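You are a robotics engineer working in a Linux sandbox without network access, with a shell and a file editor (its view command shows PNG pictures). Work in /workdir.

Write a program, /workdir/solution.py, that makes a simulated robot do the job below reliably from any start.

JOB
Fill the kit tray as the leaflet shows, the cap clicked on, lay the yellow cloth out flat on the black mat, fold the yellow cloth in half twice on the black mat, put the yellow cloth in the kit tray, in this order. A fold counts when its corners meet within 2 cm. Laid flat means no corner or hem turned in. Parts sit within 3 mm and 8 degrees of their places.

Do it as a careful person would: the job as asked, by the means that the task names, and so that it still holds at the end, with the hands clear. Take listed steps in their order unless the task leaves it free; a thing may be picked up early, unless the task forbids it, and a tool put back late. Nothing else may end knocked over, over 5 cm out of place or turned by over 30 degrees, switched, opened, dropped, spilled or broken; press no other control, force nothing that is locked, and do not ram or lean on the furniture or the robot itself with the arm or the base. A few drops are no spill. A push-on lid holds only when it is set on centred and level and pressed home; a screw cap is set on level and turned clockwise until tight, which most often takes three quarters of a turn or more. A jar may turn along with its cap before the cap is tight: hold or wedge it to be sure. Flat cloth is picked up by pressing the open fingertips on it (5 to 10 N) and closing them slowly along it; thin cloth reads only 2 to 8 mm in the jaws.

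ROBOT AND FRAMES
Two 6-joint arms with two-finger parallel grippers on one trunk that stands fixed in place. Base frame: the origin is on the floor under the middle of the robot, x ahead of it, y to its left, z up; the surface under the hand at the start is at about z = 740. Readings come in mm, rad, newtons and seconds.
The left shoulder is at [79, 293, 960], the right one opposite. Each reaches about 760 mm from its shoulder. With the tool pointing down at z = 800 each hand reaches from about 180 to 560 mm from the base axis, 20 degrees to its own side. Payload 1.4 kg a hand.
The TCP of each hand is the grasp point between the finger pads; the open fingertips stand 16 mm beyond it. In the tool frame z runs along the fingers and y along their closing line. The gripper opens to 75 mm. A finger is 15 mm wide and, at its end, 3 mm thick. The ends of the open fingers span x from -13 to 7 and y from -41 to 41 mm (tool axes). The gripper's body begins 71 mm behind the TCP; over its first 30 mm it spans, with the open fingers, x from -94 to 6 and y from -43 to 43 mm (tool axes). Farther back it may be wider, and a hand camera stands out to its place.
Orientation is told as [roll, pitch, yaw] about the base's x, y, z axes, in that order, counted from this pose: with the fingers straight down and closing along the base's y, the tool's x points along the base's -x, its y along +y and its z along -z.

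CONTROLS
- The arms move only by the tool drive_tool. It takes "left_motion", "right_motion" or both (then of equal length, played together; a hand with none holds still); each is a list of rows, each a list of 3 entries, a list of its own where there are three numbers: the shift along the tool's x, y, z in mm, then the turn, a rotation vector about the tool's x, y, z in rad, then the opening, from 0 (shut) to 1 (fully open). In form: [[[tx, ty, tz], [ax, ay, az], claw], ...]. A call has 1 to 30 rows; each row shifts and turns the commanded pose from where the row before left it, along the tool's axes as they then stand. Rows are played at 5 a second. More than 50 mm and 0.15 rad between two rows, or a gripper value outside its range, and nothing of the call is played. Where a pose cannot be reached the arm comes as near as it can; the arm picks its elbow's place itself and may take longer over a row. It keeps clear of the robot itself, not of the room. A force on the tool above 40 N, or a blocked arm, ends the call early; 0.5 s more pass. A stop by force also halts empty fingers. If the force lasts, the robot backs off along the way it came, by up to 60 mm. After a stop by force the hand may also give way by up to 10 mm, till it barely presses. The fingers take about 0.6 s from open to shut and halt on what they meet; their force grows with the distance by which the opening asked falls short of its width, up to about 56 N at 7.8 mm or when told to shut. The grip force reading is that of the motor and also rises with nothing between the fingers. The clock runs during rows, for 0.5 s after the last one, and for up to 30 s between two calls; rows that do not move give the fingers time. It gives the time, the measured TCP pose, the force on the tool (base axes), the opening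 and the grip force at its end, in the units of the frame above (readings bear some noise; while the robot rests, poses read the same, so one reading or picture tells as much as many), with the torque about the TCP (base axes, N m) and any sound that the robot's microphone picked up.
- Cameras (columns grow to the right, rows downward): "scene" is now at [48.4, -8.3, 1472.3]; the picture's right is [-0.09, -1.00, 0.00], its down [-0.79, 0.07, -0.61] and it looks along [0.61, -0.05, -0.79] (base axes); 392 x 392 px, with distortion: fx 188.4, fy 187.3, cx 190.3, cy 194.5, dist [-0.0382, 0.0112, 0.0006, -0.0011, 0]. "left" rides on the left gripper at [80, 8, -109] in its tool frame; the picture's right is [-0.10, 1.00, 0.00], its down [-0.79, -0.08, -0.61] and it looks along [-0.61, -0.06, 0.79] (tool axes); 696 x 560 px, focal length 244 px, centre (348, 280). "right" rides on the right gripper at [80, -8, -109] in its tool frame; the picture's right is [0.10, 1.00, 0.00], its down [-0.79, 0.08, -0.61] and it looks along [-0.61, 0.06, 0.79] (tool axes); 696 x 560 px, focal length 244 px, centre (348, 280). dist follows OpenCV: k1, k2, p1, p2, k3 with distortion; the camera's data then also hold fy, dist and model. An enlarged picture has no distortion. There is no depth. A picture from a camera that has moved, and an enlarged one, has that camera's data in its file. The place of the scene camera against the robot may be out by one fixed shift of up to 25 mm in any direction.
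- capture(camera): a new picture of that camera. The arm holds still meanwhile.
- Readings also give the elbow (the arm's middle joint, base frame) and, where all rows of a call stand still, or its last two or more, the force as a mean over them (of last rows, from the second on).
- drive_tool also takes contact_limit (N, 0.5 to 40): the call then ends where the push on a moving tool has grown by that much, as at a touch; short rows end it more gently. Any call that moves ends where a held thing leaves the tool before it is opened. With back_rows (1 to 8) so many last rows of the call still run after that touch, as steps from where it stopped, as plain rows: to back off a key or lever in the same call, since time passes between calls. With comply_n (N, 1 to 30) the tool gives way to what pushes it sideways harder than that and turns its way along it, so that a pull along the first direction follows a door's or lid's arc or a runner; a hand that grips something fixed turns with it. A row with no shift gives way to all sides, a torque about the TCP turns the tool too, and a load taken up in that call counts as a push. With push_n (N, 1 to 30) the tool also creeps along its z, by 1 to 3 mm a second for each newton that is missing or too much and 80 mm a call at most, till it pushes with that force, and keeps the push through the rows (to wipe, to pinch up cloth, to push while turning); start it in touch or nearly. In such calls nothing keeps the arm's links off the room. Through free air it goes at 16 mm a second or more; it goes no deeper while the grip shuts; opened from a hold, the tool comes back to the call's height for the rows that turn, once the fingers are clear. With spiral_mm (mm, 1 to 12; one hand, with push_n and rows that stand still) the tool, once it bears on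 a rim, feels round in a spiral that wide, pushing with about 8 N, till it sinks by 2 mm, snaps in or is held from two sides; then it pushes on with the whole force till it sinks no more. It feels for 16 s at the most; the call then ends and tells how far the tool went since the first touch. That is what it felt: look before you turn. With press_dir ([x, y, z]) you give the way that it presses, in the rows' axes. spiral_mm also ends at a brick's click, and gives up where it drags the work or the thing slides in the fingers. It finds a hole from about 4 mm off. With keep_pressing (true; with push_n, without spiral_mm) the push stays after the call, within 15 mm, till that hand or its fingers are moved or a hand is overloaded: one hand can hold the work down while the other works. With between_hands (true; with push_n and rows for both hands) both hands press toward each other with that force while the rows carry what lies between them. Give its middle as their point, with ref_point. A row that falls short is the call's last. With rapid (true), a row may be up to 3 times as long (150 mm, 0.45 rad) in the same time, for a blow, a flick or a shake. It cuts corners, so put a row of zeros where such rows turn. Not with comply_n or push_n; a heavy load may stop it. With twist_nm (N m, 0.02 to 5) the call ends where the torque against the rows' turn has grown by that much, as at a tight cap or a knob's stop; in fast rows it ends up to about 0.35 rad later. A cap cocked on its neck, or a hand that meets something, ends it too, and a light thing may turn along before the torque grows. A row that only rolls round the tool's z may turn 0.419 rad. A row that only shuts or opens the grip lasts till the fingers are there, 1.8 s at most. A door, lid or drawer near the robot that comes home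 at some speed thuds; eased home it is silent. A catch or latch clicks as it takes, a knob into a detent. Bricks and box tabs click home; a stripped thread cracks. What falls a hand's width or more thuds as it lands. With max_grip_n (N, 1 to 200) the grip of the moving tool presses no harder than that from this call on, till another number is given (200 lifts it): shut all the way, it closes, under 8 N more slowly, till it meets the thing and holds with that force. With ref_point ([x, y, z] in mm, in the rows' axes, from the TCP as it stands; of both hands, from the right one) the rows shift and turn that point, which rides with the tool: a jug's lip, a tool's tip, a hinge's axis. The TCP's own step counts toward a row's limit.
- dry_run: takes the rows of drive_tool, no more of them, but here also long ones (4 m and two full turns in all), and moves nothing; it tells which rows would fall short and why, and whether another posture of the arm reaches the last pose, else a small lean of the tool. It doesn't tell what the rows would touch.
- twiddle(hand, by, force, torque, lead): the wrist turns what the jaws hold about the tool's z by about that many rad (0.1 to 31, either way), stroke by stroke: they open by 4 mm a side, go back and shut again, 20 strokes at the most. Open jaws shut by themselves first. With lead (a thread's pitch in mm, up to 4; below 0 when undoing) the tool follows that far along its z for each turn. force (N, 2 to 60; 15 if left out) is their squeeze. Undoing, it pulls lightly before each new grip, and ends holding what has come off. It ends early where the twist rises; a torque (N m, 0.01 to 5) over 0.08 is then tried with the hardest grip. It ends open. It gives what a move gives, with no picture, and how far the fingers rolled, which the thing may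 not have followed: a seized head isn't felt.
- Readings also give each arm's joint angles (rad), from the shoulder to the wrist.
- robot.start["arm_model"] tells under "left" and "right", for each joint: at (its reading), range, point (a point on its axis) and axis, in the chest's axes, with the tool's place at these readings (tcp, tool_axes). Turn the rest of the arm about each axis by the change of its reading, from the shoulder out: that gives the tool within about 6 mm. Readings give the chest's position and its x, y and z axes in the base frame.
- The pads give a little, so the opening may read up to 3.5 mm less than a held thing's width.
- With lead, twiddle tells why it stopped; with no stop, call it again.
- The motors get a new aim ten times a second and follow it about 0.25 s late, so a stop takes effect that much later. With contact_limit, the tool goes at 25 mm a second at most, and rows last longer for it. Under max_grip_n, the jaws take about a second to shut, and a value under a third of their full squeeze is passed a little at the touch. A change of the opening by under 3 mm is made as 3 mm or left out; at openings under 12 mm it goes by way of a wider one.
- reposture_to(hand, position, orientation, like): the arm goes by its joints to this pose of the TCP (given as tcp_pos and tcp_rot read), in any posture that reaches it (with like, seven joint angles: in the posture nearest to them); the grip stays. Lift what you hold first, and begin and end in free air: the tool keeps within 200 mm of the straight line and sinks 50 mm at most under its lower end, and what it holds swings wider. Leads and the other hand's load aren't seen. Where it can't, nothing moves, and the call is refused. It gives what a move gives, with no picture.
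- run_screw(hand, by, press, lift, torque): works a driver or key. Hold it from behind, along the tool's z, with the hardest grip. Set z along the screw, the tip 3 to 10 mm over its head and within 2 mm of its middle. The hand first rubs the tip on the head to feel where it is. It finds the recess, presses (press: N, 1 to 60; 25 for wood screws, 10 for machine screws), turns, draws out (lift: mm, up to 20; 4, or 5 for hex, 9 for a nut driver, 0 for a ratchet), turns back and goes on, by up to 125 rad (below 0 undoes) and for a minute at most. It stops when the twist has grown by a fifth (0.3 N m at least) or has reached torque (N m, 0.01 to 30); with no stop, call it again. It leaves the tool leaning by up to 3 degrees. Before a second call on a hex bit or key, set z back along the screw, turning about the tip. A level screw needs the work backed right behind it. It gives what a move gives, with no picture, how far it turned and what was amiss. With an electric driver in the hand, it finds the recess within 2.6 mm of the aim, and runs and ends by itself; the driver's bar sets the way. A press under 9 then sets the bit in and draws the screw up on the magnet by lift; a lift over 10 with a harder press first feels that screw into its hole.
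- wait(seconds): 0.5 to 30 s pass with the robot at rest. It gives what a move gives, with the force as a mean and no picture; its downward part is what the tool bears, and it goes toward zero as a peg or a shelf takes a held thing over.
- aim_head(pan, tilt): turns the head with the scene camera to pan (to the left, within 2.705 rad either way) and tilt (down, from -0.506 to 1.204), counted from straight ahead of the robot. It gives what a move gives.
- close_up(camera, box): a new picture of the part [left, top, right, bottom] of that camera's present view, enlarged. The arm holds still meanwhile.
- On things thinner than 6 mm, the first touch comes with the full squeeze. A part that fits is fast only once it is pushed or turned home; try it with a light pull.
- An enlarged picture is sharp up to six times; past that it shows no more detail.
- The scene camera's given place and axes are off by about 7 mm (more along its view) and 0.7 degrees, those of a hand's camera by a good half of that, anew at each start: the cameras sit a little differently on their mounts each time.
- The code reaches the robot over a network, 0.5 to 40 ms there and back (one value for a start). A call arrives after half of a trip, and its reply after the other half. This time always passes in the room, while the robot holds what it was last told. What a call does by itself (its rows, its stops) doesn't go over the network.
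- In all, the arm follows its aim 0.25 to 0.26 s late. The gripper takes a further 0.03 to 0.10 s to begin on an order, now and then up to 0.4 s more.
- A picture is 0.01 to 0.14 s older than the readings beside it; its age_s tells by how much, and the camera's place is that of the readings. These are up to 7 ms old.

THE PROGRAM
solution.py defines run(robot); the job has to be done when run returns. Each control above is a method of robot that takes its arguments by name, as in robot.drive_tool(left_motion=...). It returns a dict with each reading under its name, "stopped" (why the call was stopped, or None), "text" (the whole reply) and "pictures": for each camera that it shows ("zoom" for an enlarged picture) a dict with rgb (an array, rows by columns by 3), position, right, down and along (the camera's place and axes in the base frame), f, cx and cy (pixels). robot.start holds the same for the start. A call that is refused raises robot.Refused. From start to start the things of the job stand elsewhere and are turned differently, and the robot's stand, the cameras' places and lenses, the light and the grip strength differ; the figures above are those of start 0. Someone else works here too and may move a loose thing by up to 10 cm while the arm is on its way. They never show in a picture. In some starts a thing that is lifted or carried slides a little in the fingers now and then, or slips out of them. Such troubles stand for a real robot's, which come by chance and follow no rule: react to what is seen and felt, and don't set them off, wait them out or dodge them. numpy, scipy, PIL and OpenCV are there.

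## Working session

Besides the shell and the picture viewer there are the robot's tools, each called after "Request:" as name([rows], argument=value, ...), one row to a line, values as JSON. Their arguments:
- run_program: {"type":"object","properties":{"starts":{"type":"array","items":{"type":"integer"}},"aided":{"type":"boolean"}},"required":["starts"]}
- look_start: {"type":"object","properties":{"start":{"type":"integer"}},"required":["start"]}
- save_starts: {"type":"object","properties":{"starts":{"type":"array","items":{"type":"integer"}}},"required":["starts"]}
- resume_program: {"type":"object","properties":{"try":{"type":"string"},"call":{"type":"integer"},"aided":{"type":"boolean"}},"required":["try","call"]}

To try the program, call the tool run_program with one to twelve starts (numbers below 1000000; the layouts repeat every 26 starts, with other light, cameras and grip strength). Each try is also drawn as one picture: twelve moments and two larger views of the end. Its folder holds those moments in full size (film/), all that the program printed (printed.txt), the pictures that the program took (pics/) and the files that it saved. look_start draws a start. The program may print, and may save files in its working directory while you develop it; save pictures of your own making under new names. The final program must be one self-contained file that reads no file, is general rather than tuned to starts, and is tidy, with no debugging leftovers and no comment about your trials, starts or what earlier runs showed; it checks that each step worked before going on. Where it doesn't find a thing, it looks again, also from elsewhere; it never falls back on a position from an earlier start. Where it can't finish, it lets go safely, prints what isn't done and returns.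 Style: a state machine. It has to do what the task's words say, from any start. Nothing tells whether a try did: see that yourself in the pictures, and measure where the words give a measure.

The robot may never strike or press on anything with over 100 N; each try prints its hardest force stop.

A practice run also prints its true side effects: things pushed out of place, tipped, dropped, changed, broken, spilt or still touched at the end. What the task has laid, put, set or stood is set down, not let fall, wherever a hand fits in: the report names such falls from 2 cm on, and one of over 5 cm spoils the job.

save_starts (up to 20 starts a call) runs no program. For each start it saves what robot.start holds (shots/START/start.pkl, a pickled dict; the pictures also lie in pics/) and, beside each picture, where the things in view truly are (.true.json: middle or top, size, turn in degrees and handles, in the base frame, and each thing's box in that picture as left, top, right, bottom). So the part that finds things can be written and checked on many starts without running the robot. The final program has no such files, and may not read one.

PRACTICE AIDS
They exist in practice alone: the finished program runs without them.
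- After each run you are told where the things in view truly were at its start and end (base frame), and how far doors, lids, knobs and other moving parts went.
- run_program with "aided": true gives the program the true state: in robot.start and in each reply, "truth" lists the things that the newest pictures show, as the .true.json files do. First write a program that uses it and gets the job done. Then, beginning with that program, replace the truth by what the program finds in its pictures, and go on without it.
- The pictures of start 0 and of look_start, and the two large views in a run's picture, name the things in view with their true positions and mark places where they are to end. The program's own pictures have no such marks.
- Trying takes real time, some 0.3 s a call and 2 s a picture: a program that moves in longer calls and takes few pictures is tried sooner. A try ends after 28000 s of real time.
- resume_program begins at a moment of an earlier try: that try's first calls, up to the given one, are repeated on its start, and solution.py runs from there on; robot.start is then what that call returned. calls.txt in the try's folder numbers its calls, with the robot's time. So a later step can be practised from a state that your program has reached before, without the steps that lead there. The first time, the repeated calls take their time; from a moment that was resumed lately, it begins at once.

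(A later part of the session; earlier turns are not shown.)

```bash
cd /workdir; cat src/30_rig.py; cat src/58_bench.py
```

```text
# ---------------------------------------------------------------- both arms and the cameras

class Rig:
    """Moves the arms to true poses and takes pictures whose camera poses are true."""

    def __init__(self, robot):
        self.robot = robot
        self.arms = [Arm(name, robot.start) for name in HANDS]
        self.left, self.right = self.arms
        self.reply, self.snaps = robot.start, 0
        self.mat = None
        self.scene = robot.start["pictures"]["scene"]
        self.scene_error = np.zeros(6)
        self.obstacles = {}
        self.variety, self.chance = 0.0, np.random.default_rng(0)

    def varied(self, costs):
        """Costs with some chance in them after a failure, so that the next attempt goes another way."""
        return costs + self.variety * self.chance.random(np.shape(costs))

    def other(self, arm):
        return self.right if arm is self.left else self.left

    def heard(self, reply):
        self.reply = reply
        self.snaps += "snap" in reply["text"] or "click" in reply["text"]
        for arm in self.arms:
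            arm.update(reply)
        return reply

    def play(self, paths, claws=None, **options):
        """Drive along paths of joint readings of equal length; True if the call ran to its end."""
        count = len(next(iter(paths.values())))
        for first in range(0, count, 30):
            motions = {}
            for arm, path in paths.items():
                claw = np.broadcast_to((claws or {}).get(arm, arm.claw), count)
                motions[arm.name + "_motion"] = [arm.row_to(*row) for row in list(zip(path, claw))[first:first + 30]]
            reply = self.heard(self.robot.drive_tool(**motions, **options))
            short = "out of reach" in reply["text"] and any(norm(arm.pose[0] - arm.goal[0]) > 25 for arm in paths)
            if reply["stopped"] or short or "push_n" in options or "comply_n" in options:
                for arm in paths:
                    arm.rest_here()
            if reply["stopped"] or short:
                return False
        return True

    def sync(self, *arms):
        """In free air, give the robot an absolute aim so that its commanded pose is known again."""
        for arm in arms:
            if arm.in_step:
                continue
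            position, axes = arm.chain(arm.aim)[:2]
            angles = Rotation.from_matrix(axes @ TOOL_DOWN).as_euler("xyz")
            like = np.zeros(7)
            like[arm.joints] = arm.aim
            try:
                self.heard(self.robot.reposture_to(hand=arm.name, position=position.tolist(),
                                                   orientation=angles.tolist(), like=like.tolist()))
            except self.robot.Refused:
                continue
            arm.command, arm.lead, arm.in_step = (position, axes), np.zeros(6), not self.reply["stopped"]

    @staticmethod
    def joint_path(arm, poses):
        path = []
        for pose in poses:
            q = arm.reach(pose, -0.02)
            if q is None:
                raise Trouble(f"the {arm.name} hand cannot reach {np.round(pose[0])}")
            path.append(q)
        return path

    def move(self, goals, step=20.0, claws=None, **options):
        """Move hands in straight lines through their lists of poses, in step with each other."""
        poses = {arm: [] for arm in goals}
        starts = {arm: arm.goal for arm in goals}
        for ends in zip(*goals.values()):
            twists = {arm: twist_between(starts[arm], end) for arm, end in zip(goals, ends)}
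            count = max(max(norm(t[:3]) / step, norm(t[3:]) / min(0.105, step / 150)) for t in twists.values())
            count = max(int(np.ceil(count)), 1)
            for arm, end in zip(goals, ends):
                poses[arm] += [shifted(starts[arm], twists[arm] * (i + 1) / count) for i in range(count)]
                starts[arm] = end
        return self.play({arm: self.joint_path(arm, poses[arm]) for arm in goals}, claws, **options)

    def line(self, arm, *poses, step=20.0, claw=None, **options):
        return self.move({arm: poses}, step, None if claw is None else {arm: claw}, **options)

    def shift(self, arm, offset, **options):
        position, axes = arm.goal
        return self.line(arm, (position + offset, axes), **options)

    def grip(self, claws, rows=4, **options):
        return self.play({arm: [arm.aim] * rows for arm in claws}, claws, **options)

    def settle(self, *arms, within=2.0):
        """Lead the joints on until friction no longer keeps the hands off their aims."""
        for _ in range(4):
            off = [arm for arm in arms if norm(arm.pose[0] - arm.goal[0]) > within]
            for arm in off:
                arm.lead = arm.lead + np.clip(arm.aim - arm.q, -0.02, 0.02)
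            if not off or not self.play({arm: [arm.aim] for arm in off}):
                return

    def swing_path(self, arm, start, end, step):
        """A path by the joints that sinks no lower than the line between its ends."""
        heights = [arm.true_chain(q)[0][2] for q in (start, end)]
        for count in itertools.count(1):
            path = [start + (end - start) * i / count for i in range(count + 1)]
            poses = [arm.chain(q)[:2] for q in path]
            twists = np.array([twist_between(a, b) for a, b in zip(poses, poses[1:])])
            if norm(twists[:, :3]).max() < step and norm(twists[:, 3:]).max() < 0.105:
                break
        for i in range(1, count):
            position, axes = arm.true_chain(path[i])[:2]
            lack = heights[0] + (heights[1] - heights[0]) * i / count - position[2]
            raised = arm.reach((position + UP * lack, axes), -0.02) if lack > 0 else None
            path[i] = path[i] if raised is None else raised
        return path[1:]

    @staticmethod
    def raised(arm, q, rise):
        """Joint readings with the hand higher by rise, and drawn in as far as that takes."""
        position, axes = arm.true_chain(q)[:2]
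        inward = np.r_[unit(arm.base - position[:2]), 0]
        lifted = (arm.reach((position + UP * rise + inward * pull, axes), 0.0) for pull in np.arange(0, 2 * rise, 15))
        return next((found for found in lifted if found is not None), q)

    def route(self, arm, end, step, gap):
        """A path by the joints on which the hand and its load keep clear of what stands about."""
        best = (-np.inf, None)
        for first, last in sorted(itertools.product((0, 50, 100, 160), repeat=2), key=sum):
            stops = [arm.aim, self.raised(arm, arm.aim, first), self.raised(arm, end, last), end]
            path = [q for a, b in zip(stops, stops[1:]) if a is not b for q in self.swing_path(arm, a, b, step)] or [end]
            dense = np.linspace([arm.aim] + path[:-1], path, 4).swapaxes(0, 1).reshape(-1, 6)
            positions, axes = map(np.array, zip(*(arm.true_chain(q)[:2] for q in dense)))
            gaps = self.clearance(positions, axes, gap=gap, load=arm.load)
            from_ends = [gaps[i] - 4 + 0.15 * norm(positions - positions[i]) for i in (0, -1)]
            spare = (gaps - np.minimum(np.min(from_ends, 0), 22)).min()
            if spare > best[0]:
                best = (spare, path)
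            if spare >= 0:
                break
        return best[1]

    def in_turns(self, left, right):
        """The two arms' paths, with pauses where they would come too near each other; None if there is no way."""
        balls = [[arm.balls(*arm.true_chain(q)[:2]) for q in path] for arm, path in zip(self.arms, (left, right))]
        gaps = np.array([[ball_gap(a, b) for b in balls[1]] for a in balls[0]])
        least = min(20.0, gaps[0, 0] - 3, gaps[-1, -1] - 3)
        ways = {(0, 0): []}
        for i, j in zip(*np.nonzero(gaps >= least)):
            before = [ways[cell] for cell in ((i - 1, j), (i, j - 1), (i - 1, j - 1)) if cell in ways]
            if before:
                ways[i, j] = min(before, key=len) + [(i, j)]
        way = ways.get((len(left) - 1, len(right) - 1))
        return way and {self.left: [left[i] for i, _ in way], self.right: [right[j] for _, j in way]}

    def swing(self, goals, step=34.0, claws=None):
        """Take hands through free air to joint readings."""
        self.sync(*goals)
        gaps = {arm: max(arm.gap, (claws or {}).get(arm, 0) * FULL_GAP) for arm in goals}
        paths = self.in_turns(*[[arm.aim] + (self.route(arm, goals[arm], step, gaps[arm]) if arm in goals else [])
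                                for arm in self.arms])
        if paths is None:
            raise Trouble("the arms are in each other's way")
        if not self.play({arm: paths[arm] for arm in goals}, claws):
            raise Trouble("an arm was stopped on its way: " + str(self.reply["stopped"]))
        for arm in goals:
            lag = np.clip(arm.aim - arm.q, -0.01, 0.01) * arm.lead / arm.friction
            arm.friction = np.clip(arm.friction + 0.15 * lag * arm.in_step, 0.001, 0.03)

    def park(self, *arms):
        """Swing the arms out to their sides, high above the bench."""
        self.swing({arm: np.array([-1.15, -0.1, 1.8, 1.35, 1.57, 0.0]) for arm in arms})

    def clearance(self, positions, axes, ignore=(), skim=0.0, gap=None, load=()):
        """For any number of hand poses, how far the hand keeps from the bench, the trunk and what stands about.

        The bench counts as lower by skim. The fingertips count only if their gap is given."""
        hand = np.vstack([Arm.HAND if gap is None else Arm.hand_balls(gap), *load])
        centres = positions[..., None, :] + hand[:, :3] @ np.swapaxes(axes, -1, -2)
        beam = self.shelf().max(0)
        gaps = [centres[..., 2] - TABLE_Z + skim, norm(np.maximum(centres - beam, 0)[..., ::2]), norm(centres[..., :2]) - 90]
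        gaps += [norm(centres[..., :2] - arm.base) - 75 for arm in self.arms]
        for name, (frame, half, height) in self.obstacles.items():
            if name not in ignore:
                beyond = np.concatenate([np.abs(frame.local(centres)) - half, centres[..., 2:] - TABLE_Z - height], -1)
                gaps.append(norm(np.maximum(beyond, 0)))
        return (np.min(gaps, 0) - hand[:, 3]).min(-1)

    def allows(self, arm, positions, axes, room=0.12, clear=12.0, **options):
        positions = np.broadcast_to(positions, axes.shape[:-1])
        good = np.array(arm.rough_joints(positions, axes)[1] > room)
        good[good] = self.clearance(positions[good], axes[good], **options) > clear
        return good

    def hand_view(self, arm, box=None):
        if box is None:
            view = View(self.robot.capture(camera=arm.name)["pictures"][arm.name])
        else:
            view = View(self.robot.close_up(camera=arm.name, box=[int(v) for v in box])["pictures"]["zoom"])
        view.q = arm.joints_in(view)
        arm.place(view)
        for part in arm.fingers(arm.gap):
            view.hide(view.hand[0] + part @ view.hand[1].T, view.f * 0.012)
        return view

    def hand_zoom(self, arm, points, margin=6):
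        """A picture of a hand's camera, enlarged round these points."""
        whole = arm.lens
        pixels = whole.project(points, arm.camera(arm.pose))
        size = np.array(whole.gray.shape[::-1])
        half = size / 2 * np.clip(((np.ptp(pixels, axis=0) + 2 * margin) / size).max(), 1 / 6, 1)
        middle = np.clip((pixels.min(0) + pixels.max(0)) / 2, half, size - half)
        return self.hand_view(arm, np.rint(np.r_[middle - half, middle + half]))

    def peek(self, points):
        """A picture of these points from the hand's camera that can look down on them best, or None."""
        middle, draw, options = points.mean(0), self.chance.uniform, []
        for arm in self.arms:
            positions = at(middle[:2] + draw(-220, 220, (6000, 2)), 0) + UP * draw(110, 260, (6000, 1))
            axes = hand_axes(draw(-np.pi, np.pi, 6000), draw(0, 0.9, 6000), draw(-np.pi, np.pi, 6000))
            eyes, lenses = arm.camera((positions, axes))
            local = (points - eyes[:, None]) @ lenses
            u, v = np.moveaxis(local[..., :2] / np.maximum(local[..., 2:], 1), -1, 0)
            good = ((np.abs(u) < 1.2) & (v > -1.05) & (v < -0.05)).all(1) & (eyes[:, 0] > self.shelf(40)[:, 0].max())
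            good[good] = self.allows(arm, positions[good], axes[good], 0.15, 30, gap=FULL_GAP)
            costs = norm(eyes - middle) / 300 + 2 * norm(unit(eyes - middle)[:, :2])
            options += [(costs[i], arm, (positions[i], axes[i])) for i in np.flatnonzero(good)]
        if not options:
            return None
        _, arm, pose = min(options, key=lambda option: option[0])
        self.swing({arm: self.joint_path(arm, [pose])[0]})
        view = self.hand_view(arm)
        self.park(arm)
        return view

    def learn_from(self, arm, views, slack):
        """Fit the arm's calibration anew to the mat's edges in these pictures."""
        turns = np.vstack([np.zeros(3), np.eye(3), -np.eye(3)]) * slack
        arm.sightings = []
        for view in views:
            arm.place(view)
            fits = [fit_to_mat(view, self.mat, slack, np.r_[0, 0, 0, turn]) for turn in turns]
            camera, information, counts = max(fits, key=lambda fit: fit[2].sum())
            if np.sum(counts >= 10) >= 3 and counts.sum() >= 70:
                arm.note(view.q, camera, information)
        arm.refit()

    def aim_head(self, xy):
        offset = at(xy) - self.scene["position"]
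        self.heard(self.robot.aim_head(pan=heading(offset), tilt=float(np.arctan2(-offset[2], norm(offset[:2])))))
        self.scene = self.robot.capture(camera="scene")["pictures"]["scene"]

    def scene_view(self, points=None):
        """An undistorted picture of the scene camera, enlarged round these points."""
        whole = View(self.scene)
        size = np.array(whole.gray.shape[::-1])
        box = np.r_[0, 0, size]
        if points is not None:
            pixels = whole.project(points, shifted((whole.position, whole.axes), self.scene_error))
            half = np.clip(np.ptp(pixels, axis=0).max() / 2 + 2, size.min() / 12, size.min() / 2)
            middle = np.clip((pixels.min(0) + pixels.max(0)) / 2, half, size - half)
            box = np.r_[middle - half, middle + half]
        view = View(self.robot.close_up(camera="scene", box=[int(round(v)) for v in box])["pictures"]["zoom"])
        view.position, view.axes = shifted((view.position, view.axes), self.scene_error)
        for arm in self.arms:
            for hull in arm.hulls():
                view.hide(hull)
        view.hide(self.shelf(12))
        return view

    def shelf(self, margin=0):
        """Corners of the beam that carries the two arms."""
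        shift = np.mean([arm.error[12:15] for arm in self.arms], 0)
        top = self.left.point[0, 2] - 20
        return shift + np.array(list(itertools.product([-120, 160 + margin], [-420, 420], [top - 60, top])))

    def locate_mat(self):
        """Find the mat with the scene camera and calibrate that camera on it."""
        for spot in ([430, 0], [430, 250], [430, -250]):
            self.aim_head(spot)
            self.mat = find_mat(self.scene_view(at(Frame(spot, 0).world(box_corners([330, 560])))))
            if self.mat is None:
                continue
            self.aim_head(self.mat.world([80, 60]))
            view = self.scene_view(at(self.mat.world(box_corners(MAT_HALF + 50))))
            camera, _, counts = fit_to_mat(view, self.mat, 0.02)
            if np.sum(counts >= 10) >= 3:
                self.scene_error = twist_between((view.position, view.axes), camera)
                return
        raise Trouble("the black mat was not found")

    def survey_poses(self, arm, count, seed):
        """Joint readings, as unlike as can be, from which the hand's camera sees much of the mat."""
        generator = np.random.default_rng(seed)
        outline = at(polygon_samples(self.mat.world(box_corners(MAT_HALF)), 8)[0])
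        candidates = []
        for _ in range(4000):
            xy = arm.base + generator.uniform(230, 620) * towards(
                heading(self.mat.xy - arm.base) + generator.uniform(-0.9, 0.9))
            yaw = heading(xy - arm.base) + generator.uniform(-1.4, 1.4)
            pose = (at(xy, generator.uniform(150, 300)),
                    hand_axes(yaw, generator.uniform(-0.3, 0.8)) @ rot([generator.uniform(-0.45, 0.45), 0, 0]))
            position, axes = arm.camera(pose)
            local = (outline - position) @ axes
            u, v = (local[:, :2] / np.maximum(local[:, 2:], 1)).T
            seen = (np.abs(u) < 1.25) & (v > -1.0) & (v < np.where(np.abs(u) < 0.6, 0.0, 0.3))
            hand = arm.outline(pose)
            if (seen.reshape(4, -1).sum(1).min() < 3 or seen.sum() < 22 or hand[:, 2].min() < TABLE_Z + 130
                    or hand[:, 0].min() < 190 or self.mat.local(hand)[:, 0].max() > 300):
                continue
            q = arm.reach(pose, 0.15)
            if q is not None:
                candidates.append((q, arm.camera_slope(q)[1] / arm.PLAY[:, None]))
            if len(candidates) >= 90:
                break
        normal, chosen = np.linalg.inv(arm.doubt), []
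        while candidates and len(chosen) < count:
            gains = [np.linalg.slogdet(normal + slope.T @ slope)[1] for _, slope in candidates]
            q, slope = candidates.pop(int(np.argmax(gains)))
            normal = normal + slope.T @ slope
            chosen.append(q)
        return chosen

    def locate_fingers(self, arm):
        """Learn how the camera sits on the hand from the fingertips, held up before the room's walls."""
        brightest = 0
        for swing, wrist in itertools.product((0.0, 0.4, -0.5, -1.0), (0.2, -0.3)):
            self.swing({arm: np.array([swing, -0.3, 1.9, wrist, 1.57, 0.0])}, claws={arm: 1.0})
            view = self.hand_view(arm, [248, 190, 448, 350])
            brightest = np.maximum(brightest, view.gray)
            arm.tip_rays = fingertip_rays(brightest, view, arm.tip_directions(np.zeros(6)))
            if arm.tip_rays is not None:
                return arm.refit()

    def calibrate(self, arm):
        """Look at the mat from several postures until they agree on the arm's errors."""
        views = []
        for seed in range(3):
            poses = self.survey_poses(arm, 7, seed)
            while poses:
                self.swing({arm: poses.pop(int(np.argmin([np.abs(q - arm.aim).max() for q in poses])))})
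                views.append(self.hand_view(arm))
            for slack in (0.08, 0.05, 0.02, 0.01):
                self.learn_from(arm, views, slack)
            if arm.agreeing() >= 6:
                return views
        raise Trouble(f"the {arm.name} camera does not show the mat")


def fingertip_rays(gray, view, expected):
    """Directions, in the camera's axes, of the two fingertips where they stand before a light ground."""
    gray = cv2.GaussianBlur(gray, (0, 0), 1.0)
    dark, light = np.percentile(gray[-len(gray) // 5:], 10), np.percentile(gray, 75)
    shade = np.clip((gray - dark) / (light - dark) * 2.5 - 0.4, 0, 1)
    size = int(0.04 * view.f)
    half = size // 2
    v, u = np.mgrid[-5 * size:5 * size + 1, -3 * size:3 * size + 1]
    rays = []
    for side, ray in zip((-1, 1), expected):
        # A fingertip is the point of a long dark wedge that leans inwards.
        across, near = u * side, np.maximum(np.abs(u), np.abs(v)) <= size
        finger = (v > 2) & (across > 0.05 * v - 3) & (across < 0.5 * v)
        ground = near & ((v < -3) | (across < -0.3 * v - size / 3) | (across > v + size / 3))
        kernel = ground / ground.sum() - finger / finger.sum() - (finger & near) / (finger & near).sum()
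        score = cv2.filter2D(shade, -1, kernel.astype(np.float32))
        score[:, np.abs((np.arange(gray.shape[1]) - view.centre[0]) / view.f - ray[0]) > 0.1] = 0
        score[:size] = score[-size:] = 0
        row, column = np.unravel_index(score.argmax(), score.shape)
        if score[row, column] < 0.75:
            return None
        patch = shade[row - half:row + half, column - half:column + half] < 0.5
        labels = ndimage.label(patch)[0]
        rows, columns = np.nonzero(patch & (labels == labels[-1, half + side * half // 4]))
        if len(rows) == 0 or rows.min() == 0:
            return None
        point = rows < rows.min() + 0.008 * view.f
        tip = np.array([column + columns[point].mean(), row + rows.min() - 0.5]) - half
        rays.append((tip - view.centre) / view.f)
    spread = np.abs(np.diff(rays - expected, axis=0))
    return np.array(rays) if (spread < [0.14, 0.03]).all() else None



# ---------------------------------------------------------------- what stands where

class Bench:
    """Keeps track of the tray, the parts and the cloth, and tells the rig what to keep clear of."""

    TILES = [(60, -110), (60, 110), (240, -110), (240, 110), (-90, -110), (-90, 110), (240, 340), (-20, 340), (60, -300)]

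    def __init__(self, rig):
        self.rig, self.tray, self.cloth = rig, None, None
        self.poses = {}
        self.publish()

    def publish(self):
        mat = self.rig.mat
        boxes = {"back of the bench": (Frame(mat.world([650, 100]), mat.yaw), np.array([300, 600]), 300),
                 "side of the bench": (Frame(mat.world([100, -565]), mat.yaw), np.array([270, 300]), 45)}
        boxes.update({part.name: part.obstacle(*pose) for part, pose in self.poses.items()})
        if self.tray is not None:
            boxes.update(self.tray.obstacles())
        self.rig.obstacles = boxes

    def put(self, part, pose):
        self.poses.pop(part, None)
        if pose is not None:
            self.poses[part] = pose
        self.publish()

    def on_bench(self, xy):
        return (np.abs(self.rig.mat.local(xy) - [130, 60]) < [305, 460]).all(-1)

    def seat(self, part):
        """Where the part belongs."""
        if part is CAP:
            foot, axis = self.poses[SPRAY]
            return foot + axis * CAP_SEAT, axis
        return self.tray.seat(part)

    def seated(self, part):
        known = part in self.poses and (part is not CAP or self.seated(SPRAY))
        return known and norm(self.poses[part][0] - self.seat(part)[0]) < 3

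    def wide_view(self):
        return self.rig.scene_view(at(self.rig.mat.world([130, 110] + box_corners([290, 400]))))

    def look_at_tray(self):
        """True if the scene camera shows the tray; what sits in it goes along with it."""
        before = self.tray
        inside = [part for part in self.poses if self.seated(part)] if before else []
        for rough in (before, None):
            rough = rough or find_tray(self.wide_view(), self.rig.mat)
            if rough is not None:
                view = self.rig.scene_view(rough.foam_corners())
                for part in inside:
                    view.hide(part.hull(at(rough.world(before.local(self.poses[part][0])), self.poses[part][0][2] - TABLE_Z), UP))
                tray, _, share = rough.fitted(view)
                if share > 0.5:
                    self.move_tray(tray)
                    return True
        return False

    def move_tray(self, tray):
        inside = [part for part in PARTS if self.tray and self.seated(part)]
        self.tray = tray
        for part in inside:
            self.poses[part] = self.seat(part)
        self.publish()

    def spot(self, part, view, near=None, within=130.0):
        """The pose of a loose part in a picture, or None."""
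        if part is CAP:
            for other, pose in self.poses.items():
                if other is not CAP:
                    view.hide(other.hull(*pose))

        def allowed(xy):
            outside = (np.abs(self.tray.local(xy)) > Tray.HALF + 5).any(-1)
            return self.on_bench(xy) & outside & (near is None or norm(xy - near[:2]) < within)

        return part.find(view, allowed)

    def tile(self, xy, half=130):
        return self.rig.scene_view(np.vstack([at(xy[:2] + box_corners([half, half]), height) for height in (0, 60)]))

    def look_for(self, parts):
        """Find these loose parts with the scene camera; gives those that it does not show."""
        tiles, views = [self.rig.mat.world(tile) for tile in self.TILES], {}
        for part in sorted(parts, key=lambda part: part is CAP):
            last = self.poses.get(part)
            order = range(len(tiles)) if last is None else np.argsort(norm(tiles - last[0][:2]))
            self.put(part, None)
            for i in order:
                if i not in views:
                    views[i] = self.tile(tiles[i])
                rough = self.spot(part, views[i])
                pose = rough and self.spot(part, self.tile(rough[0], 70), rough[0], 40)
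                if pose:
                    self.put(part, pose)
                    break
        return [part for part in parts if part not in self.poses]

    def look_at_cloth(self, height=3.0, closely=False):
        """True if the cameras show the cloth; closely, a hand's camera fills in what the scene camera does not show."""
        rig = self.rig
        rough = cloth_outline([self.wide_view()], height, rig.mat.world([0, 130]), 420, 3)[0]
        if rough is None or not closely:
            self.cloth = rough
            return rough is not None
        views = [rig.scene_view(np.vstack([at(rough + offset, height) for offset in box_corners([14, 14])]))]; G['view'] = views[0]
        while True:
            self.cloth, cut = cloth_outline(views, height, (rough.min(0) + rough.max(0)) / 2, np.ptp(rough, axis=0).max() / 2 + 70, 0.7)
            if self.cloth is None or len(cut) == 0 or len(views) > 2:
                return self.cloth is not None
            view = rig.peek(at(cut[np.argsort(cut[:, 0])[len(cut) // 2]] + box_corners([55, 55]))); log('   peek', len(cut), cut.mean(0), view is not None)
            if view is None:
                return True
            views.append(view); G['peek'] = view
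```

```bash
cd /workdir; cat src/20_arm.py; cat dev/f0.py dev/dbg.py dev/p2.py; cat bf.sh cl.sh b.sh
```

```text
# ---------------------------------------------------------------- one arm

class Arm:
    """An arm's kinematics, with the errors of its readings as they are learnt from pictures."""

    # Joint offsets, give of the joints under the hand's weight, the arm's mount, the camera's mount.
    USUAL = np.r_[np.zeros(6), 0, 0.02, 0.03, 0.11, 0.11, 0, np.zeros(12)]
    SPREAD = np.r_[0.015, 0.015, 0.025, 0.05, 0.03, 0.07, 1e-4, 0.015, 0.02, 0.04, 0.05, 0.03,
                   20, 20, 8, 0.015, 0.02, 0.02, 5, 4, 5, 0.008, 0.008, 0.008]
    PLAY = np.r_[[0.8] * 3, [0.002] * 3]
    STIFFNESS = np.array([80, 80, 80, 20, 20, 20]) * 1000.0
    # Balls (x, y, z, radius in the tool's axes) that cover the hand behind its fingertips, and its camera.
    HAND = np.array([[-20, -20, -45, 26], [-20, 20, -45, 26], [-18, -24, -88, 30], [-18, 24, -88, 30],
                     [-68, -24, -88, 30], [-68, 24, -88, 30], [-44, 0, -130, 38], [-44, 0, -170, 38], [-44, 0, -225, 40],
                     [10, 0, -135, 16], [45, 0, -125, 16], [84, 0, -114, 21]], float)
    FINGER = np.array([[-9, 2, 10, 7], [1, 2, 10, 7], [-16, 4, -8, 9], [-1, 4, -8, 9], [-25, 6, -28, 11], [-4, 6, -28, 11],
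                       [-34, 9, -50, 15], [-8, 9, -50, 15]], float)

    def __init__(self, name, start):
        model = start["arm_model"][name]
        self.name, self.side = name, 1 if name == "left" else -1
        self.joints = [i for i, axis in enumerate(model["axis"]) if any(axis)]
        chest = np.array(start["chest position"], float)
        self.axis = unit(np.array(model["axis"])[self.joints])
        self.point = np.array(model["point"])[self.joints] + chest
        self.home = np.array(model["at"])[self.joints]
        self.limits = np.array(model["range"])[self.joints]
        self.rest = (np.array(model["tcp"]) + chest, Rotation.from_matrix(np.array(model["tool_axes"]).T).as_matrix())
        self.base = self.point[0, :2]
        self.measure_links()
        self.error = self.USUAL.copy()
        self.doubt = np.diag(self.SPREAD ** 2)
        self.sightings, self.tip_rays = [], None
        self.q = self.home.copy()
        self.update(start)
        self.lens = View(start["pictures"][name])
        position, axes = self.reading
        self.mount = (axes.T @ (self.lens.position - position), axes.T @ self.lens.axes)
        self.friction = np.array([3.0, 11.0, 7.0, 5.0, 6.0, 4.0]) / 1000
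        self.claw = self.gap / FULL_GAP
        self.load = np.empty((0, 4))
        self.rest_here()

    def rest_here(self):
        """Go on from where the hand is; the robot's own commanded pose is then known only roughly."""
        self.aim, self.lead = self.q.copy(), np.zeros(6)
        self.command, self.in_step = self.reading, False

    def relax(self):
        """Aim at where the joints are, so that the hand presses on nothing."""
        self.aim, self.lead = self.q.copy(), np.zeros(6)

    def nudge(self, turns):
        """Lead the joints that are to turn a little further than before, until they slip."""
        senses = np.sign(turns)
        strain = np.maximum(senses * (self.aim + self.lead - self.q) + 0.0015, 0.6 * self.friction + 0.6 * np.abs(turns))
        self.aim = np.where(senses, self.q + turns, self.aim)
        self.lead = np.where(senses, senses * strain - turns, self.lead)

    def row_to(self, q, claw):
        """The next row for drive_tool; it leads each moving joint by as much as its friction holds it back."""
        moved = q - self.aim
        self.lead = self.lead + np.minimum(np.abs(moved) / 0.004, 1) * (self.friction * np.sign(moved) - self.lead)
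        self.aim, self.claw = q, float(np.clip(claw, 0, 1))
        step = twist_between(self.command, self.chain(np.clip(q + self.lead, *self.limits.T))[:2])
        step = step / max(1, norm(step[:3]) / 48, norm(step[3:]) / 0.145)
        axes, self.command = self.command[1], shifted(self.command, step)
        return [(step[:3] @ axes).tolist(), (step[3:] @ axes).tolist(), self.claw]

    def give(self, q, force):
        """How far the joints' aims must lie beyond a touch at q for the hand to push with this force."""
        position, _, axes, points = self.true_chain(q)
        return np.cross(axes, position - points) @ force / self.STIFFNESS

    def measure_links(self):
        position, tool = self.rest
        wrist = self.point[5] + self.axis[5] * ((self.point[4] - self.point[5]) @ self.axis[5])
        self.wrist = (wrist - position) @ tool
        self.lengths = norm(np.diff(np.vstack([self.point[1:4], wrist]), axis=0))
        self.home_angles = self.link_angles(position, tool)[0]
        nudged = [self.link_angles(*self.chain(q)[:2])[0] for q in self.home + 0.05 * np.eye(6)]
        self.senses = np.sign(np.diag(wrap(nudged - self.home_angles)))

    def update(self, reply):
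        name = self.name
        axes = Rotation.from_euler("xyz", reply[name + "_tcp_rot"]).as_matrix() @ TOOL_DOWN
        self.reading = (np.array(reply[name + "_tcp_pos"], float), axes)
        self.q = self.solve(self.reading, np.array(reply[name + "_joint angles"])[self.joints], self.chain)[0]
        self.gap = float(reply[name + "_finger_gap"])
        self.force = np.array(reply[name + "_contact_force"], float)

    def chain(self, q):
        """TCP, tool axes, joint axes and joint points as the robot itself reckons them."""
        turn, shift = np.eye(3), np.zeros(3)
        axes, points = np.empty((6, 3)), np.empty((6, 3))
        for i, angle in enumerate(q - self.home):
            axes[i], points[i] = turn @ self.axis[i], turn @ self.point[i] + shift
            turn = turn @ rot(self.axis[i] * angle)
            shift = points[i] - turn @ self.point[i]
        return turn @ self.rest[0] + shift, turn @ self.rest[1], axes, points

    def levers(self, q):
        position, tool, axes, points = self.chain(q)
        arms = (position + tool @ [-25, 0, -130] - points) / 1000
        return axes[:, 1] * arms[:, 0] - axes[:, 0] * arms[:, 1]

    def true_chain(self, q):
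        """The same in the world, where they truly are."""
        e = self.error
        position, tool, axes, points = self.chain(q + e[:6] + e[6:12] * self.levers(q))
        turn, pivot = rot(e[15:18]), self.point[0]
        return (turn @ (position - pivot) + pivot + e[12:15], turn @ tool, axes @ turn.T,
                (points - pivot) @ turn.T + pivot + e[12:15])

    def solve(self, pose, q, chain):
        """Joint angles near q for a pose, and whether they reach it."""
        weight = np.array([1, 1, 1, 200, 200, 200.0])
        for _ in range(25):
            position, tool, axes, points = chain(q)
            miss = twist_between((position, tool), pose) * weight
            if np.abs(miss).max() < 0.05:
                return q, True
            slope = np.vstack([np.cross(axes, position - points).T, axes.T]) * weight[:, None]
            step = np.linalg.solve(slope.T @ slope + 20 * np.eye(6), slope.T @ miss)
            moved = np.clip(q + step / max(1, np.abs(step).max() / 0.5), *self.limits.T)
            if np.abs(moved - q).max() < 2e-4:
                return moved, np.abs(miss).max() < 0.3
            q = moved
        return q, False

    def link_angles(self, position, tool):
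        """The angles that the links make for any number of poses, and whether the arm is long enough."""
        wrist = position + tool @ self.wrist - self.point[0]
        azimuth = np.arctan2(wrist[..., 1], wrist[..., 0])
        out = np.stack([np.cos(azimuth), np.sin(azimuth), 0 * azimuth], -1)
        across = np.cross(UP, out)
        fingers = tool[..., 2]
        bend = np.sum(fingers * across, -1)
        hand = unit(fingers - bend[..., None] * across)
        hinge = np.cross(across, hand)
        upper, fore, palm = self.lengths
        span = wrist - palm * hand + self.point[0] - self.point[1, 2] * UP
        span = np.sum((span - np.r_[self.base, 0]) * out, -1) - norm(self.point[1, :2] - self.base), span[..., 2]
        cosine = (span[0] ** 2 + span[1] ** 2 - upper ** 2 - fore ** 2) / (2 * upper * fore)
        elbow = np.arccos(np.clip(cosine, -1, 1))
        shoulder = np.arctan2(*span) - np.arctan2(fore * np.sin(elbow), upper + fore * np.cos(elbow))
        pitch = np.arctan2(np.sum(hand * out, -1), hand[..., 2]) - shoulder - elbow
        roll = np.arctan2(-np.sum(hinge * tool[..., 1], -1), np.sum(hinge * tool[..., 0], -1))
        return np.stack([azimuth, shoulder, elbow, pitch, np.arcsin(np.clip(bend, -1, 1)), roll], -1), np.abs(cosine) < 1

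    def rough_joints(self, position, tool):
        """Joint readings, to a degree or so, for any number of true poses, and the room that they leave."""
        turn = rot(self.error[15:18])
        position = (position - self.point[0] - self.error[12:15]) @ turn + self.point[0]
        angles, within = self.link_angles(position, turn.T @ tool)
        q = self.home + self.senses * wrap(angles - self.home_angles) - self.error[:6]
        return q, np.where(within, self.room(q), -1.0)

    def reach(self, pose, margin=0.06):
        """Joint readings that truly give this pose with room to spare, or None."""
        q, room = self.rough_joints(*pose)
        if room < margin - 0.1:
            return None
        q, reached = self.solve(pose, np.clip(q, *self.limits.T), self.true_chain)
        return q if reached and self.room(q) >= margin else None

    def room(self, q):
        """How far the joints are from their ends, and the elbow from being stretched."""
        ends = np.minimum(q - self.limits[:, 0], self.limits[:, 1] - q)
        return np.minimum(ends.min(-1), q[..., 2] - 0.3)

    @property
    def pose(self):
        return self.true_chain(self.q)[:2]

    @property
    def goal(self):
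        """Where the hand was last sent."""
        return self.true_chain(self.aim)[:2]

    @property
    def camera_mount(self):
        return shifted(self.mount, self.error[18:])

    def camera(self, pose):
        position, axes = self.camera_mount
        return pose[0] + pose[1] @ position, pose[1] @ axes

    def place(self, view):
        """Give a picture of this hand's camera its true pose, and the hand's."""
        view.hand = self.true_chain(view.q)[:2]
        view.position, view.axes = self.camera(view.hand)

    def joints_in(self, view):
        """The joint readings at which a picture of this hand's camera was taken."""
        axes = view.axes @ self.mount[1].T
        return self.solve((view.position - axes @ self.mount[0], axes), self.q, self.chain)[0]

    def camera_slope(self, q):
        """The camera's pose, and how it changes with each of the errors."""
        position, tool, axes, points = self.true_chain(q)
        camera = self.camera((position, tool))
        joints = np.vstack([np.cross(axes, camera[0] - points).T, axes.T])
        base = np.eye(6)
        base[:3, 3:] = np.cross(np.eye(3), camera[0] - points[0]).T
        return camera, np.hstack([joints, joints * self.levers(q), base, np.kron(np.eye(2), tool)])

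    def note(self, q, camera, information):
        play = np.diag(self.PLAY ** 2)
        self.sightings.append((q, camera, np.linalg.solve(np.eye(6) + information @ play, information)))

    def agreeing(self):
        """How many of the sightings the calibration explains."""
        misses = [(twist_between(self.camera_slope(q)[0], camera), information) for q, camera, information in self.sightings]
        return sum(miss @ information @ miss < 60 for miss, information in misses)

    def refit(self):
        """Fit the errors to the sightings; those that disagree with the rest count less and less."""
        for tolerance in (1e5, 1e4, 1e3, 300, 100, 30, 30):
            normal = np.diag(self.SPREAD ** -2.0)
            pull = normal @ (self.USUAL - self.error)
            for q, camera, information in self.sightings:
                reckoned, slope = self.camera_slope(q)
                miss = twist_between(reckoned, camera)
                weighted = slope.T @ information / (1 + miss @ information @ miss / tolerance) ** 2
                normal, pull = normal + weighted @ slope, pull + weighted @ miss
            if self.tip_rays is not None:
                miss = self.tip_misfit(self.error[18:])
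                slope = np.zeros((len(miss), len(self.error)))
                slope[:, 18:] = np.array([(self.tip_misfit(self.error[18:] + d) - miss) / 1e-4
                                          for d in np.eye(6) * 1e-4]).T
                normal, pull = normal + slope.T @ slope, pull - slope.T @ miss
            self.doubt = np.linalg.inv(normal)
            self.error = self.error + self.doubt @ pull

    def tip_directions(self, twist):
        """Where the open fingertips' near corners lie for a camera that sits off its mount by twist."""
        position, axes = shifted(self.mount, twist)
        local = (np.array([[6.0, -38.7, TIP], [6.0, 38.7, TIP]]) - position) @ axes
        return local[:, :2] / local[:, 2:]

    def tip_misfit(self, twist):
        return (self.tip_directions(twist) - self.tip_rays).ravel() / 0.001

    def fingers(self, gap):
        """Corner points, in the tool's axes, of the two fingers and of the gripper's body."""
        finger = np.array([[6, 0, TIP], [6, 3, TIP], [-13, 0, TIP], [-13, 3, TIP],
                           [8, 0, -62], [8, 20, -62], [-50, 0, -62], [-50, 20, -62]]) + [0, gap / 2, 0]
        body = np.array(list(itertools.product([8, -94], [-58, 58], [-62, -135])), float)
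        return finger, finger * [1, -1, 1], body

    def outline(self, pose, gap=FULL_GAP):
        """Points on the fingers, the gripper's body and the camera, in the world."""
        camera = self.mount[0] + np.array(list(itertools.product([-22, 22], repeat=3)))
        return pose[0] + np.vstack(self.fingers(gap) + (camera,)) @ pose[1].T

    def hulls(self):
        """Point sets whose convex hulls cover the whole arm as it stands."""
        position, tool, _, points = self.true_chain(self.q)
        cube = np.array(list(itertools.product([-1, 1], repeat=3)), float)
        hulls = [position + part @ tool.T for part in self.fingers(self.gap)]
        mount = position + tool @ [-10, 0, -125]
        links = [(points[0], points[1], 50), (points[1], points[2], 42), (points[2], points[3], 50),
                 (points[3], points[4], 42), (points[4], position + tool @ [-44, 0, -100], 32),
                 (mount, position + tool @ self.mount[0], 20)]
        return hulls + [np.vstack([a + cube * size, b + cube * size]) for a, b, size in links]

    @classmethod
    def hand_balls(cls, gap):
        """Like HAND, with the fingers as they stand at this gap."""
        finger = cls.FINGER + [0, gap / 2, 0, 0]
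        return np.vstack([finger, finger * [1, -1, 1, 1], cls.HAND[2:]])

    def balls(self, positions, axes, gap=None):
        """Centres and radii of balls that cover the arm, for any number of its hand's poses.

        They fit the fingers closely if their gap is given."""
        azimuth, shoulder, elbow = np.moveaxis(self.link_angles(positions - self.error[12:15], axes)[0][..., :3, None], -2, 0)
        out = np.concatenate([np.cos(azimuth), np.sin(azimuth), 0 * azimuth], -1)
        joints = [np.r_[self.base, self.point[1, 2]] + self.error[12:15] + out * norm(self.point[1, :2] - self.base)]
        for length, angle in zip(self.lengths, (shoulder, shoulder + elbow)):
            joints.append(joints[-1] + length * (np.sin(angle) * out + np.cos(angle) * UP))
        hand = np.vstack([[*self.wrist, 60], np.vstack([self.HAND, [0, 0, 0, 25]]) if gap is None else self.hand_balls(gap)])
        centres = [np.linspace(*joints[:2], 4, False, axis=-2), np.linspace(*joints[1:], 7, axis=-2),
                   positions[..., None, :] + hand[:, :3] @ np.swapaxes(axes, -1, -2)]
        return np.concatenate(centres, -2), np.r_[np.full(11, 42.0), hand[:, 3]]


def ball_gap(first, second):
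    """How far apart two sets of balls are; either may be any number of such sets."""
    squares = [np.sum(centres ** 2, -1) for centres, _ in (first, second)]
    distances = squares[0][..., :, None] + squares[1][..., None, :] - 2 * first[0] @ np.swapaxes(second[0], -1, -2)
    return (np.sqrt(np.abs(distances)) - first[1][:, None] - second[1]).min((-2, -1))
def CLOTH(name='', show=True):
    T = G['x'].robot.capture(camera='scene').get('truth'); rig = G['job'].rig
    if not T: return
    if thing(T, 'black mat', 'top') and 'W' not in G: G['W'] = truth_frame(rig, T)
    c = thing(T, 'yellow cloth')
    if c is None or 'W' not in G: return log(name, 'no cloth')
    C = G['W'](c['own_corners']); G['open'] = c['lies_open']
    if show: log(name, np.c_[rig.mat.local(C), C[:, 2] - 740].round().astype(int).tolist(), 'top', c['top_z'] - 740, 'open', c['lies_open'])
    return C
def SHOW(sheet, corners=(), plan=None, name=''):
    v = G['view']; C = CLOTH('  truth'); G['n'] = G.get('n', 0) + 1; M = G['job'].rig.mat
    im = v.rgb[..., ::-1].astype(np.uint8).copy(); px = lambda p: tuple(int(k) for k in v.project(p))
    for i, c in enumerate(() if C is None else C): cv2.circle(im, px(c), 5, (255, 0, 0) if i % 2 else (0, 130, 0), 2)
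    for c in corners: cv2.putText(im, str(int(c.belief * 10)), px(at(c.xy + c.inward * 16, 3)), 0, .55, (0, 0, 200), 2)
    if plan: cv2.arrowedLine(im, px(at(plan[0].right.xy, 3)), px(at(plan[0].left.xy, 3)), (255, 255, 255), 1, tipLength=.05)
    cv2.imwrite(f"s{G['n']:02d}_{name}{G.get('open', '')}.png", im)
    if 'peek' in G: cv2.imwrite(f"p{G['n']:02d}.png", G.pop('peek').rgb[..., ::-1].astype(np.uint8))
    pickle.dump(dict(outline=sheet.outline, view=vdump(v), C=C, mat=(M.xy, M.yaw), hints=G['job'].cloth.hints), open(f"d{G['n']:02d}.pkl", 'wb'))
    log(f"#{G['n']} call", G['x'].robot.n + G.get('call0', 0), 'area', round(sheet.area), 'sides', sheet.sides.round(), 'diag', sheet.diagonals.round(), 'nicks', sheet.nicks.round(1), 'bulge', round(sheet.bulge, 1), *(['worth', round(plan[0].worth, 2), 'hem', round(plan[0].hem, 2), 'chord', round(plan[0].chord)] if plan else []))
def resumed(robot):
    import glob
    n = start_no(); f = sorted(glob.glob(f'/workdir/runs/*_start{n}/state.pkl'))[-1]
    if not os.path.exists(f'/workdir/shots/{n}'): os.symlink(f'/workdir/shots/{n % 26}', f'/workdir/shots/{n}')
    job = Job.__new__(Job); job.rig, d = load_state(robot, f); job.troubles = job.strokes = 0; job.home = None; rig = job.rig
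    B = job.bench = Bench(rig); job.parts, job.cloth = PartHands(rig, B), FoldHands(rig); B.tray = Tray(*d['tray'])
    for p in PARTS: B.put(p, B.seat(p))
    return job
@guard
def run(robot):
    robot = Spy(robot)
    class x: pass
    x.robot = robot; G['x'] = x; P = eval('dict(' + open('/workdir/dev/params.txt').read() + ')'); G.update(P)
    if robot.start['clock'] > 1:
        job = G['job'] = resumed(robot); job.run(P.get('state', 'flatten'))
    else:
        job = G['job'] = Job(robot); flatten = job.flatten; snap = SNAP
        globals()['SNAP'] = globals()['TRUTH'] = lambda *a: None
        def first():
            save_state(job.rig, 'state.pkl', tray=(job.bench.tray.xy, job.bench.tray.yaw), calls=robot.n); log('PARTS DONE at call', robot.n); job.flatten = flatten
            return 'flatten'
        job.flatten = first; job.run()
def FILM(name, pts=None):
    rig = G['job'].rig; v = rig.scene_view(np.vstack([at(rig.mat.world(box_corners(MAT_HALF + 10)), h) for h in (0, 120)]) if pts is None else pts); C = CLOTH(name); G['k'] = G.get('k', 0) + 1
    im = v.rgb[..., ::-1].astype(np.uint8).copy()
    for i, c in enumerate(() if C is None else C): cv2.circle(im, tuple(int(k) for k in v.project(c)), 5, (255, 0, 0) if i % 2 else (0, 130, 0), 2)
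    cv2.imwrite(f"s{G.get('n', 0):02d}z{G['k']:02d}_{name.strip()}.png", im)

import pickle, time, os
np.set_printoptions(linewidth=200, suppress=True, precision=2)
_LOG = []
def log(*a):
    with open('log.txt', 'a') as f:
        print(*a, file=f)
def save_state(rig, name, **extra):
    pickle.dump(dict(arms=[{k: v for k, v in a.__dict__.items() if k != 'lens'} for a in rig.arms], mat=(rig.mat.xy, rig.mat.yaw), scene=rig.scene, scene_error=rig.scene_error, **extra), open(name, 'wb'))
def load_state(robot, name):
    d = pickle.load(open(name, 'rb')); rig = Rig.__new__(Rig); rig.robot = robot; rig.arms = []
    for a in d['arms']:
        arm = Arm.__new__(Arm); arm.__dict__.update(a); arm.measure_links(); arm.load = np.empty((0, 4)); arm.lens = View(pickle.load(open('/workdir/shots/%d/start.pkl' % int(name.split('start')[-1].split('/')[0]), 'rb'))['pictures'][arm.name]); arm.friction = a.get('friction', np.array([3.0, 11.0, 7.0, 5.0, 6.0, 4.0]) / 1000); arm.update(robot.start); arm.rest_here(); arm.claw = 0 if arm.gap < 12 else arm.gap / 75; rig.arms.append(arm)
    rig.left, rig.right = rig.arms; rig.mat = Frame(*d['mat']); rig.scene = d['scene']; rig.scene_error = d['scene_error']; rig.reply = robot.start; rig.snaps = 0; rig.obstacles = {}; rig.variety, rig.chance = 0.0, np.random.default_rng(0)
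    return rig, d
def vdump(v):
    d = dict(v.__dict__); d['rgb'] = v.rgb.astype(np.uint8); d.pop('gray'); d = {k: x for k, x in d.items() if k in ('rgb','f','centre','position','axes','hidden','hand','q')}
    return d
def vload(d):
    v = View.__new__(View); v.__dict__.update(d); v.rgb = v.rgb.astype(np.float32); v.gray = v.rgb.mean(2); return v
def truth_frame(rig, truth):
    m = [t for t in truth if t['name'] == 'black mat'][0]
    F = Frame(m['top'][:2], np.radians(m['yaw'] + 90))
    return lambda p: np.concatenate([rig.mat.world(F.local(np.array(p, float))), np.array(p, float)[..., 2:]], -1)
def thing(truth, name, key='centre'):
    return next((t for t in truth if t['name'] == name and key in t), None)
class Spy:
    """logs every call with whatever its reply says beyond the readings"""
    def __init__(s, robot): s._r = robot; s.start = robot.start; s.Refused = robot.Refused; s.n = 0; s.truth = None
    def __getattr__(s, name):
        fn = getattr(s._r, name)
        def call(**kw):
            rep = fn(**kw); s.n += 1
            keys = ('clock', 'left_', 'right_', 'chest', 'head pan', 'truth')
            txt = ' | '.join(l for l in rep.get('text', '').split('\n') if l.strip() and not l.startswith(keys))
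            a = {k: (len(v) if k.endswith('motion') else v) for k, v in kw.items() if k != 'press_dir'}
            with open('spy.txt', 'a') as f:
                print(s.n, rep.get('clock'), name, a, rep.get('stopped') or '', ' | '.join(t for t in txt.split(' | ') if 'joints allow' not in t)[:600] if name not in ('capture', 'close_up') else '', [rep.get(h + k) for h in HANDS if h + '_motion' in kw for k in ('_tcp_pos', '_finger_gap', '_contact_force')], file=f)
            return rep
        return call
def guard(fn):
    def run(robot):
        import traceback
        try: fn(robot)
        except Exception: log('CRASH', traceback.format_exc()[-700:])
    return run
NAMES = dict(spray='screen spray', tube='swab tube', brush='dust brush', cap='spray cap')
G = {}
def SNAP(v, name=''):
    G['n'] = G.get('n', 0) + 1; cv2.imwrite(f"s{G['n']:02d}_{name}.png", v.rgb[..., ::-1].astype(np.uint8)); pickle.dump(vdump(v), open(f"v{G['n']:02d}.pkl", 'wb'))
def TRUTH(part):
    T = G['x'].robot.close_up(camera=G['arm'].name, box=[0, 0, 696, 560])['truth']; t = thing(T, NAMES[part.name]); b = thing(T, 'kit tray', 'top') or G.get('b'); G['b'] = b
    if not (t and b): return log('      no truth')
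    tr = Tray(b['top'][:2], np.radians(b['yaw'] + 90)); tr = Tray(tr.world([0, 31]), tr.yaw)
    ref = tr.hole(part.name) if part is not CAP else np.array(thing(T, 'screen spray')['centre'][:2])
    d = np.r_[t['centre'][:2] - ref, t['centre'][2] - 740 - part.height / 2]
    log('      true', (t['centre'][:2] - ref).round(1), t['centre'][2] - 740 - part.height / 2, t.get('tilt'), b['top'][:2], b['yaw'])
    return d
def start_no(): return int(os.getcwd().split('start')[-1])
#!/bin/bash
cd /workdir; ./b.sh dev/dbg.py dev/p2.py dev/f0.py
#!/bin/bash
# cloth logs and pictures of the last N runs
cd /workdir; ds=$(ls -d runs/* | tail -$1); for d in $ds; do echo "== $d"; grep -E "^TROUBLE" $d/log.txt | sort | uniq -c; (grep -q "PARTS DONE" $d/log.txt && sed -n '/PARTS DONE/,$p' $d/log.txt || cat $d/log.txt) | grep -E "${2:-.}" | sed 's/np.float64//g; s/array//g; s/, /,/g' | cut -c1-${5:-200}; done
python3 - $ds <<P
import sys, glob, cv2, numpy as np
h, cols = ${4:-190}, ${3:-8}; rows = []
for d in sys.argv[1:]:
    ims = []
    for f in sorted(glob.glob(d + '/s[0-9]*.png')):
        im = cv2.imread(f); im = cv2.resize(im, (h, h), interpolation=cv2.INTER_AREA); cv2.putText(im, d.split('start')[-1] + ' ' + f.split('/s')[-1][:-4], (2, 12), 0, .42, (0, 0, 255), 1, cv2.LINE_AA); ims.append(im)
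    for i in range(0, len(ims), cols): r = ims[i:i + cols]; rows.append(np.hstack(r + [np.zeros((h, h, 3), np.uint8)] * (cols - len(r))))
cv2.imwrite('view/a.png', np.vstack(rows) if rows else np.zeros((9, 9, 3), np.uint8))
P
#!/bin/bash
cd /workdir; cat src/*.py "$@" > solution.py; python3 -m py_compile solution.py
```

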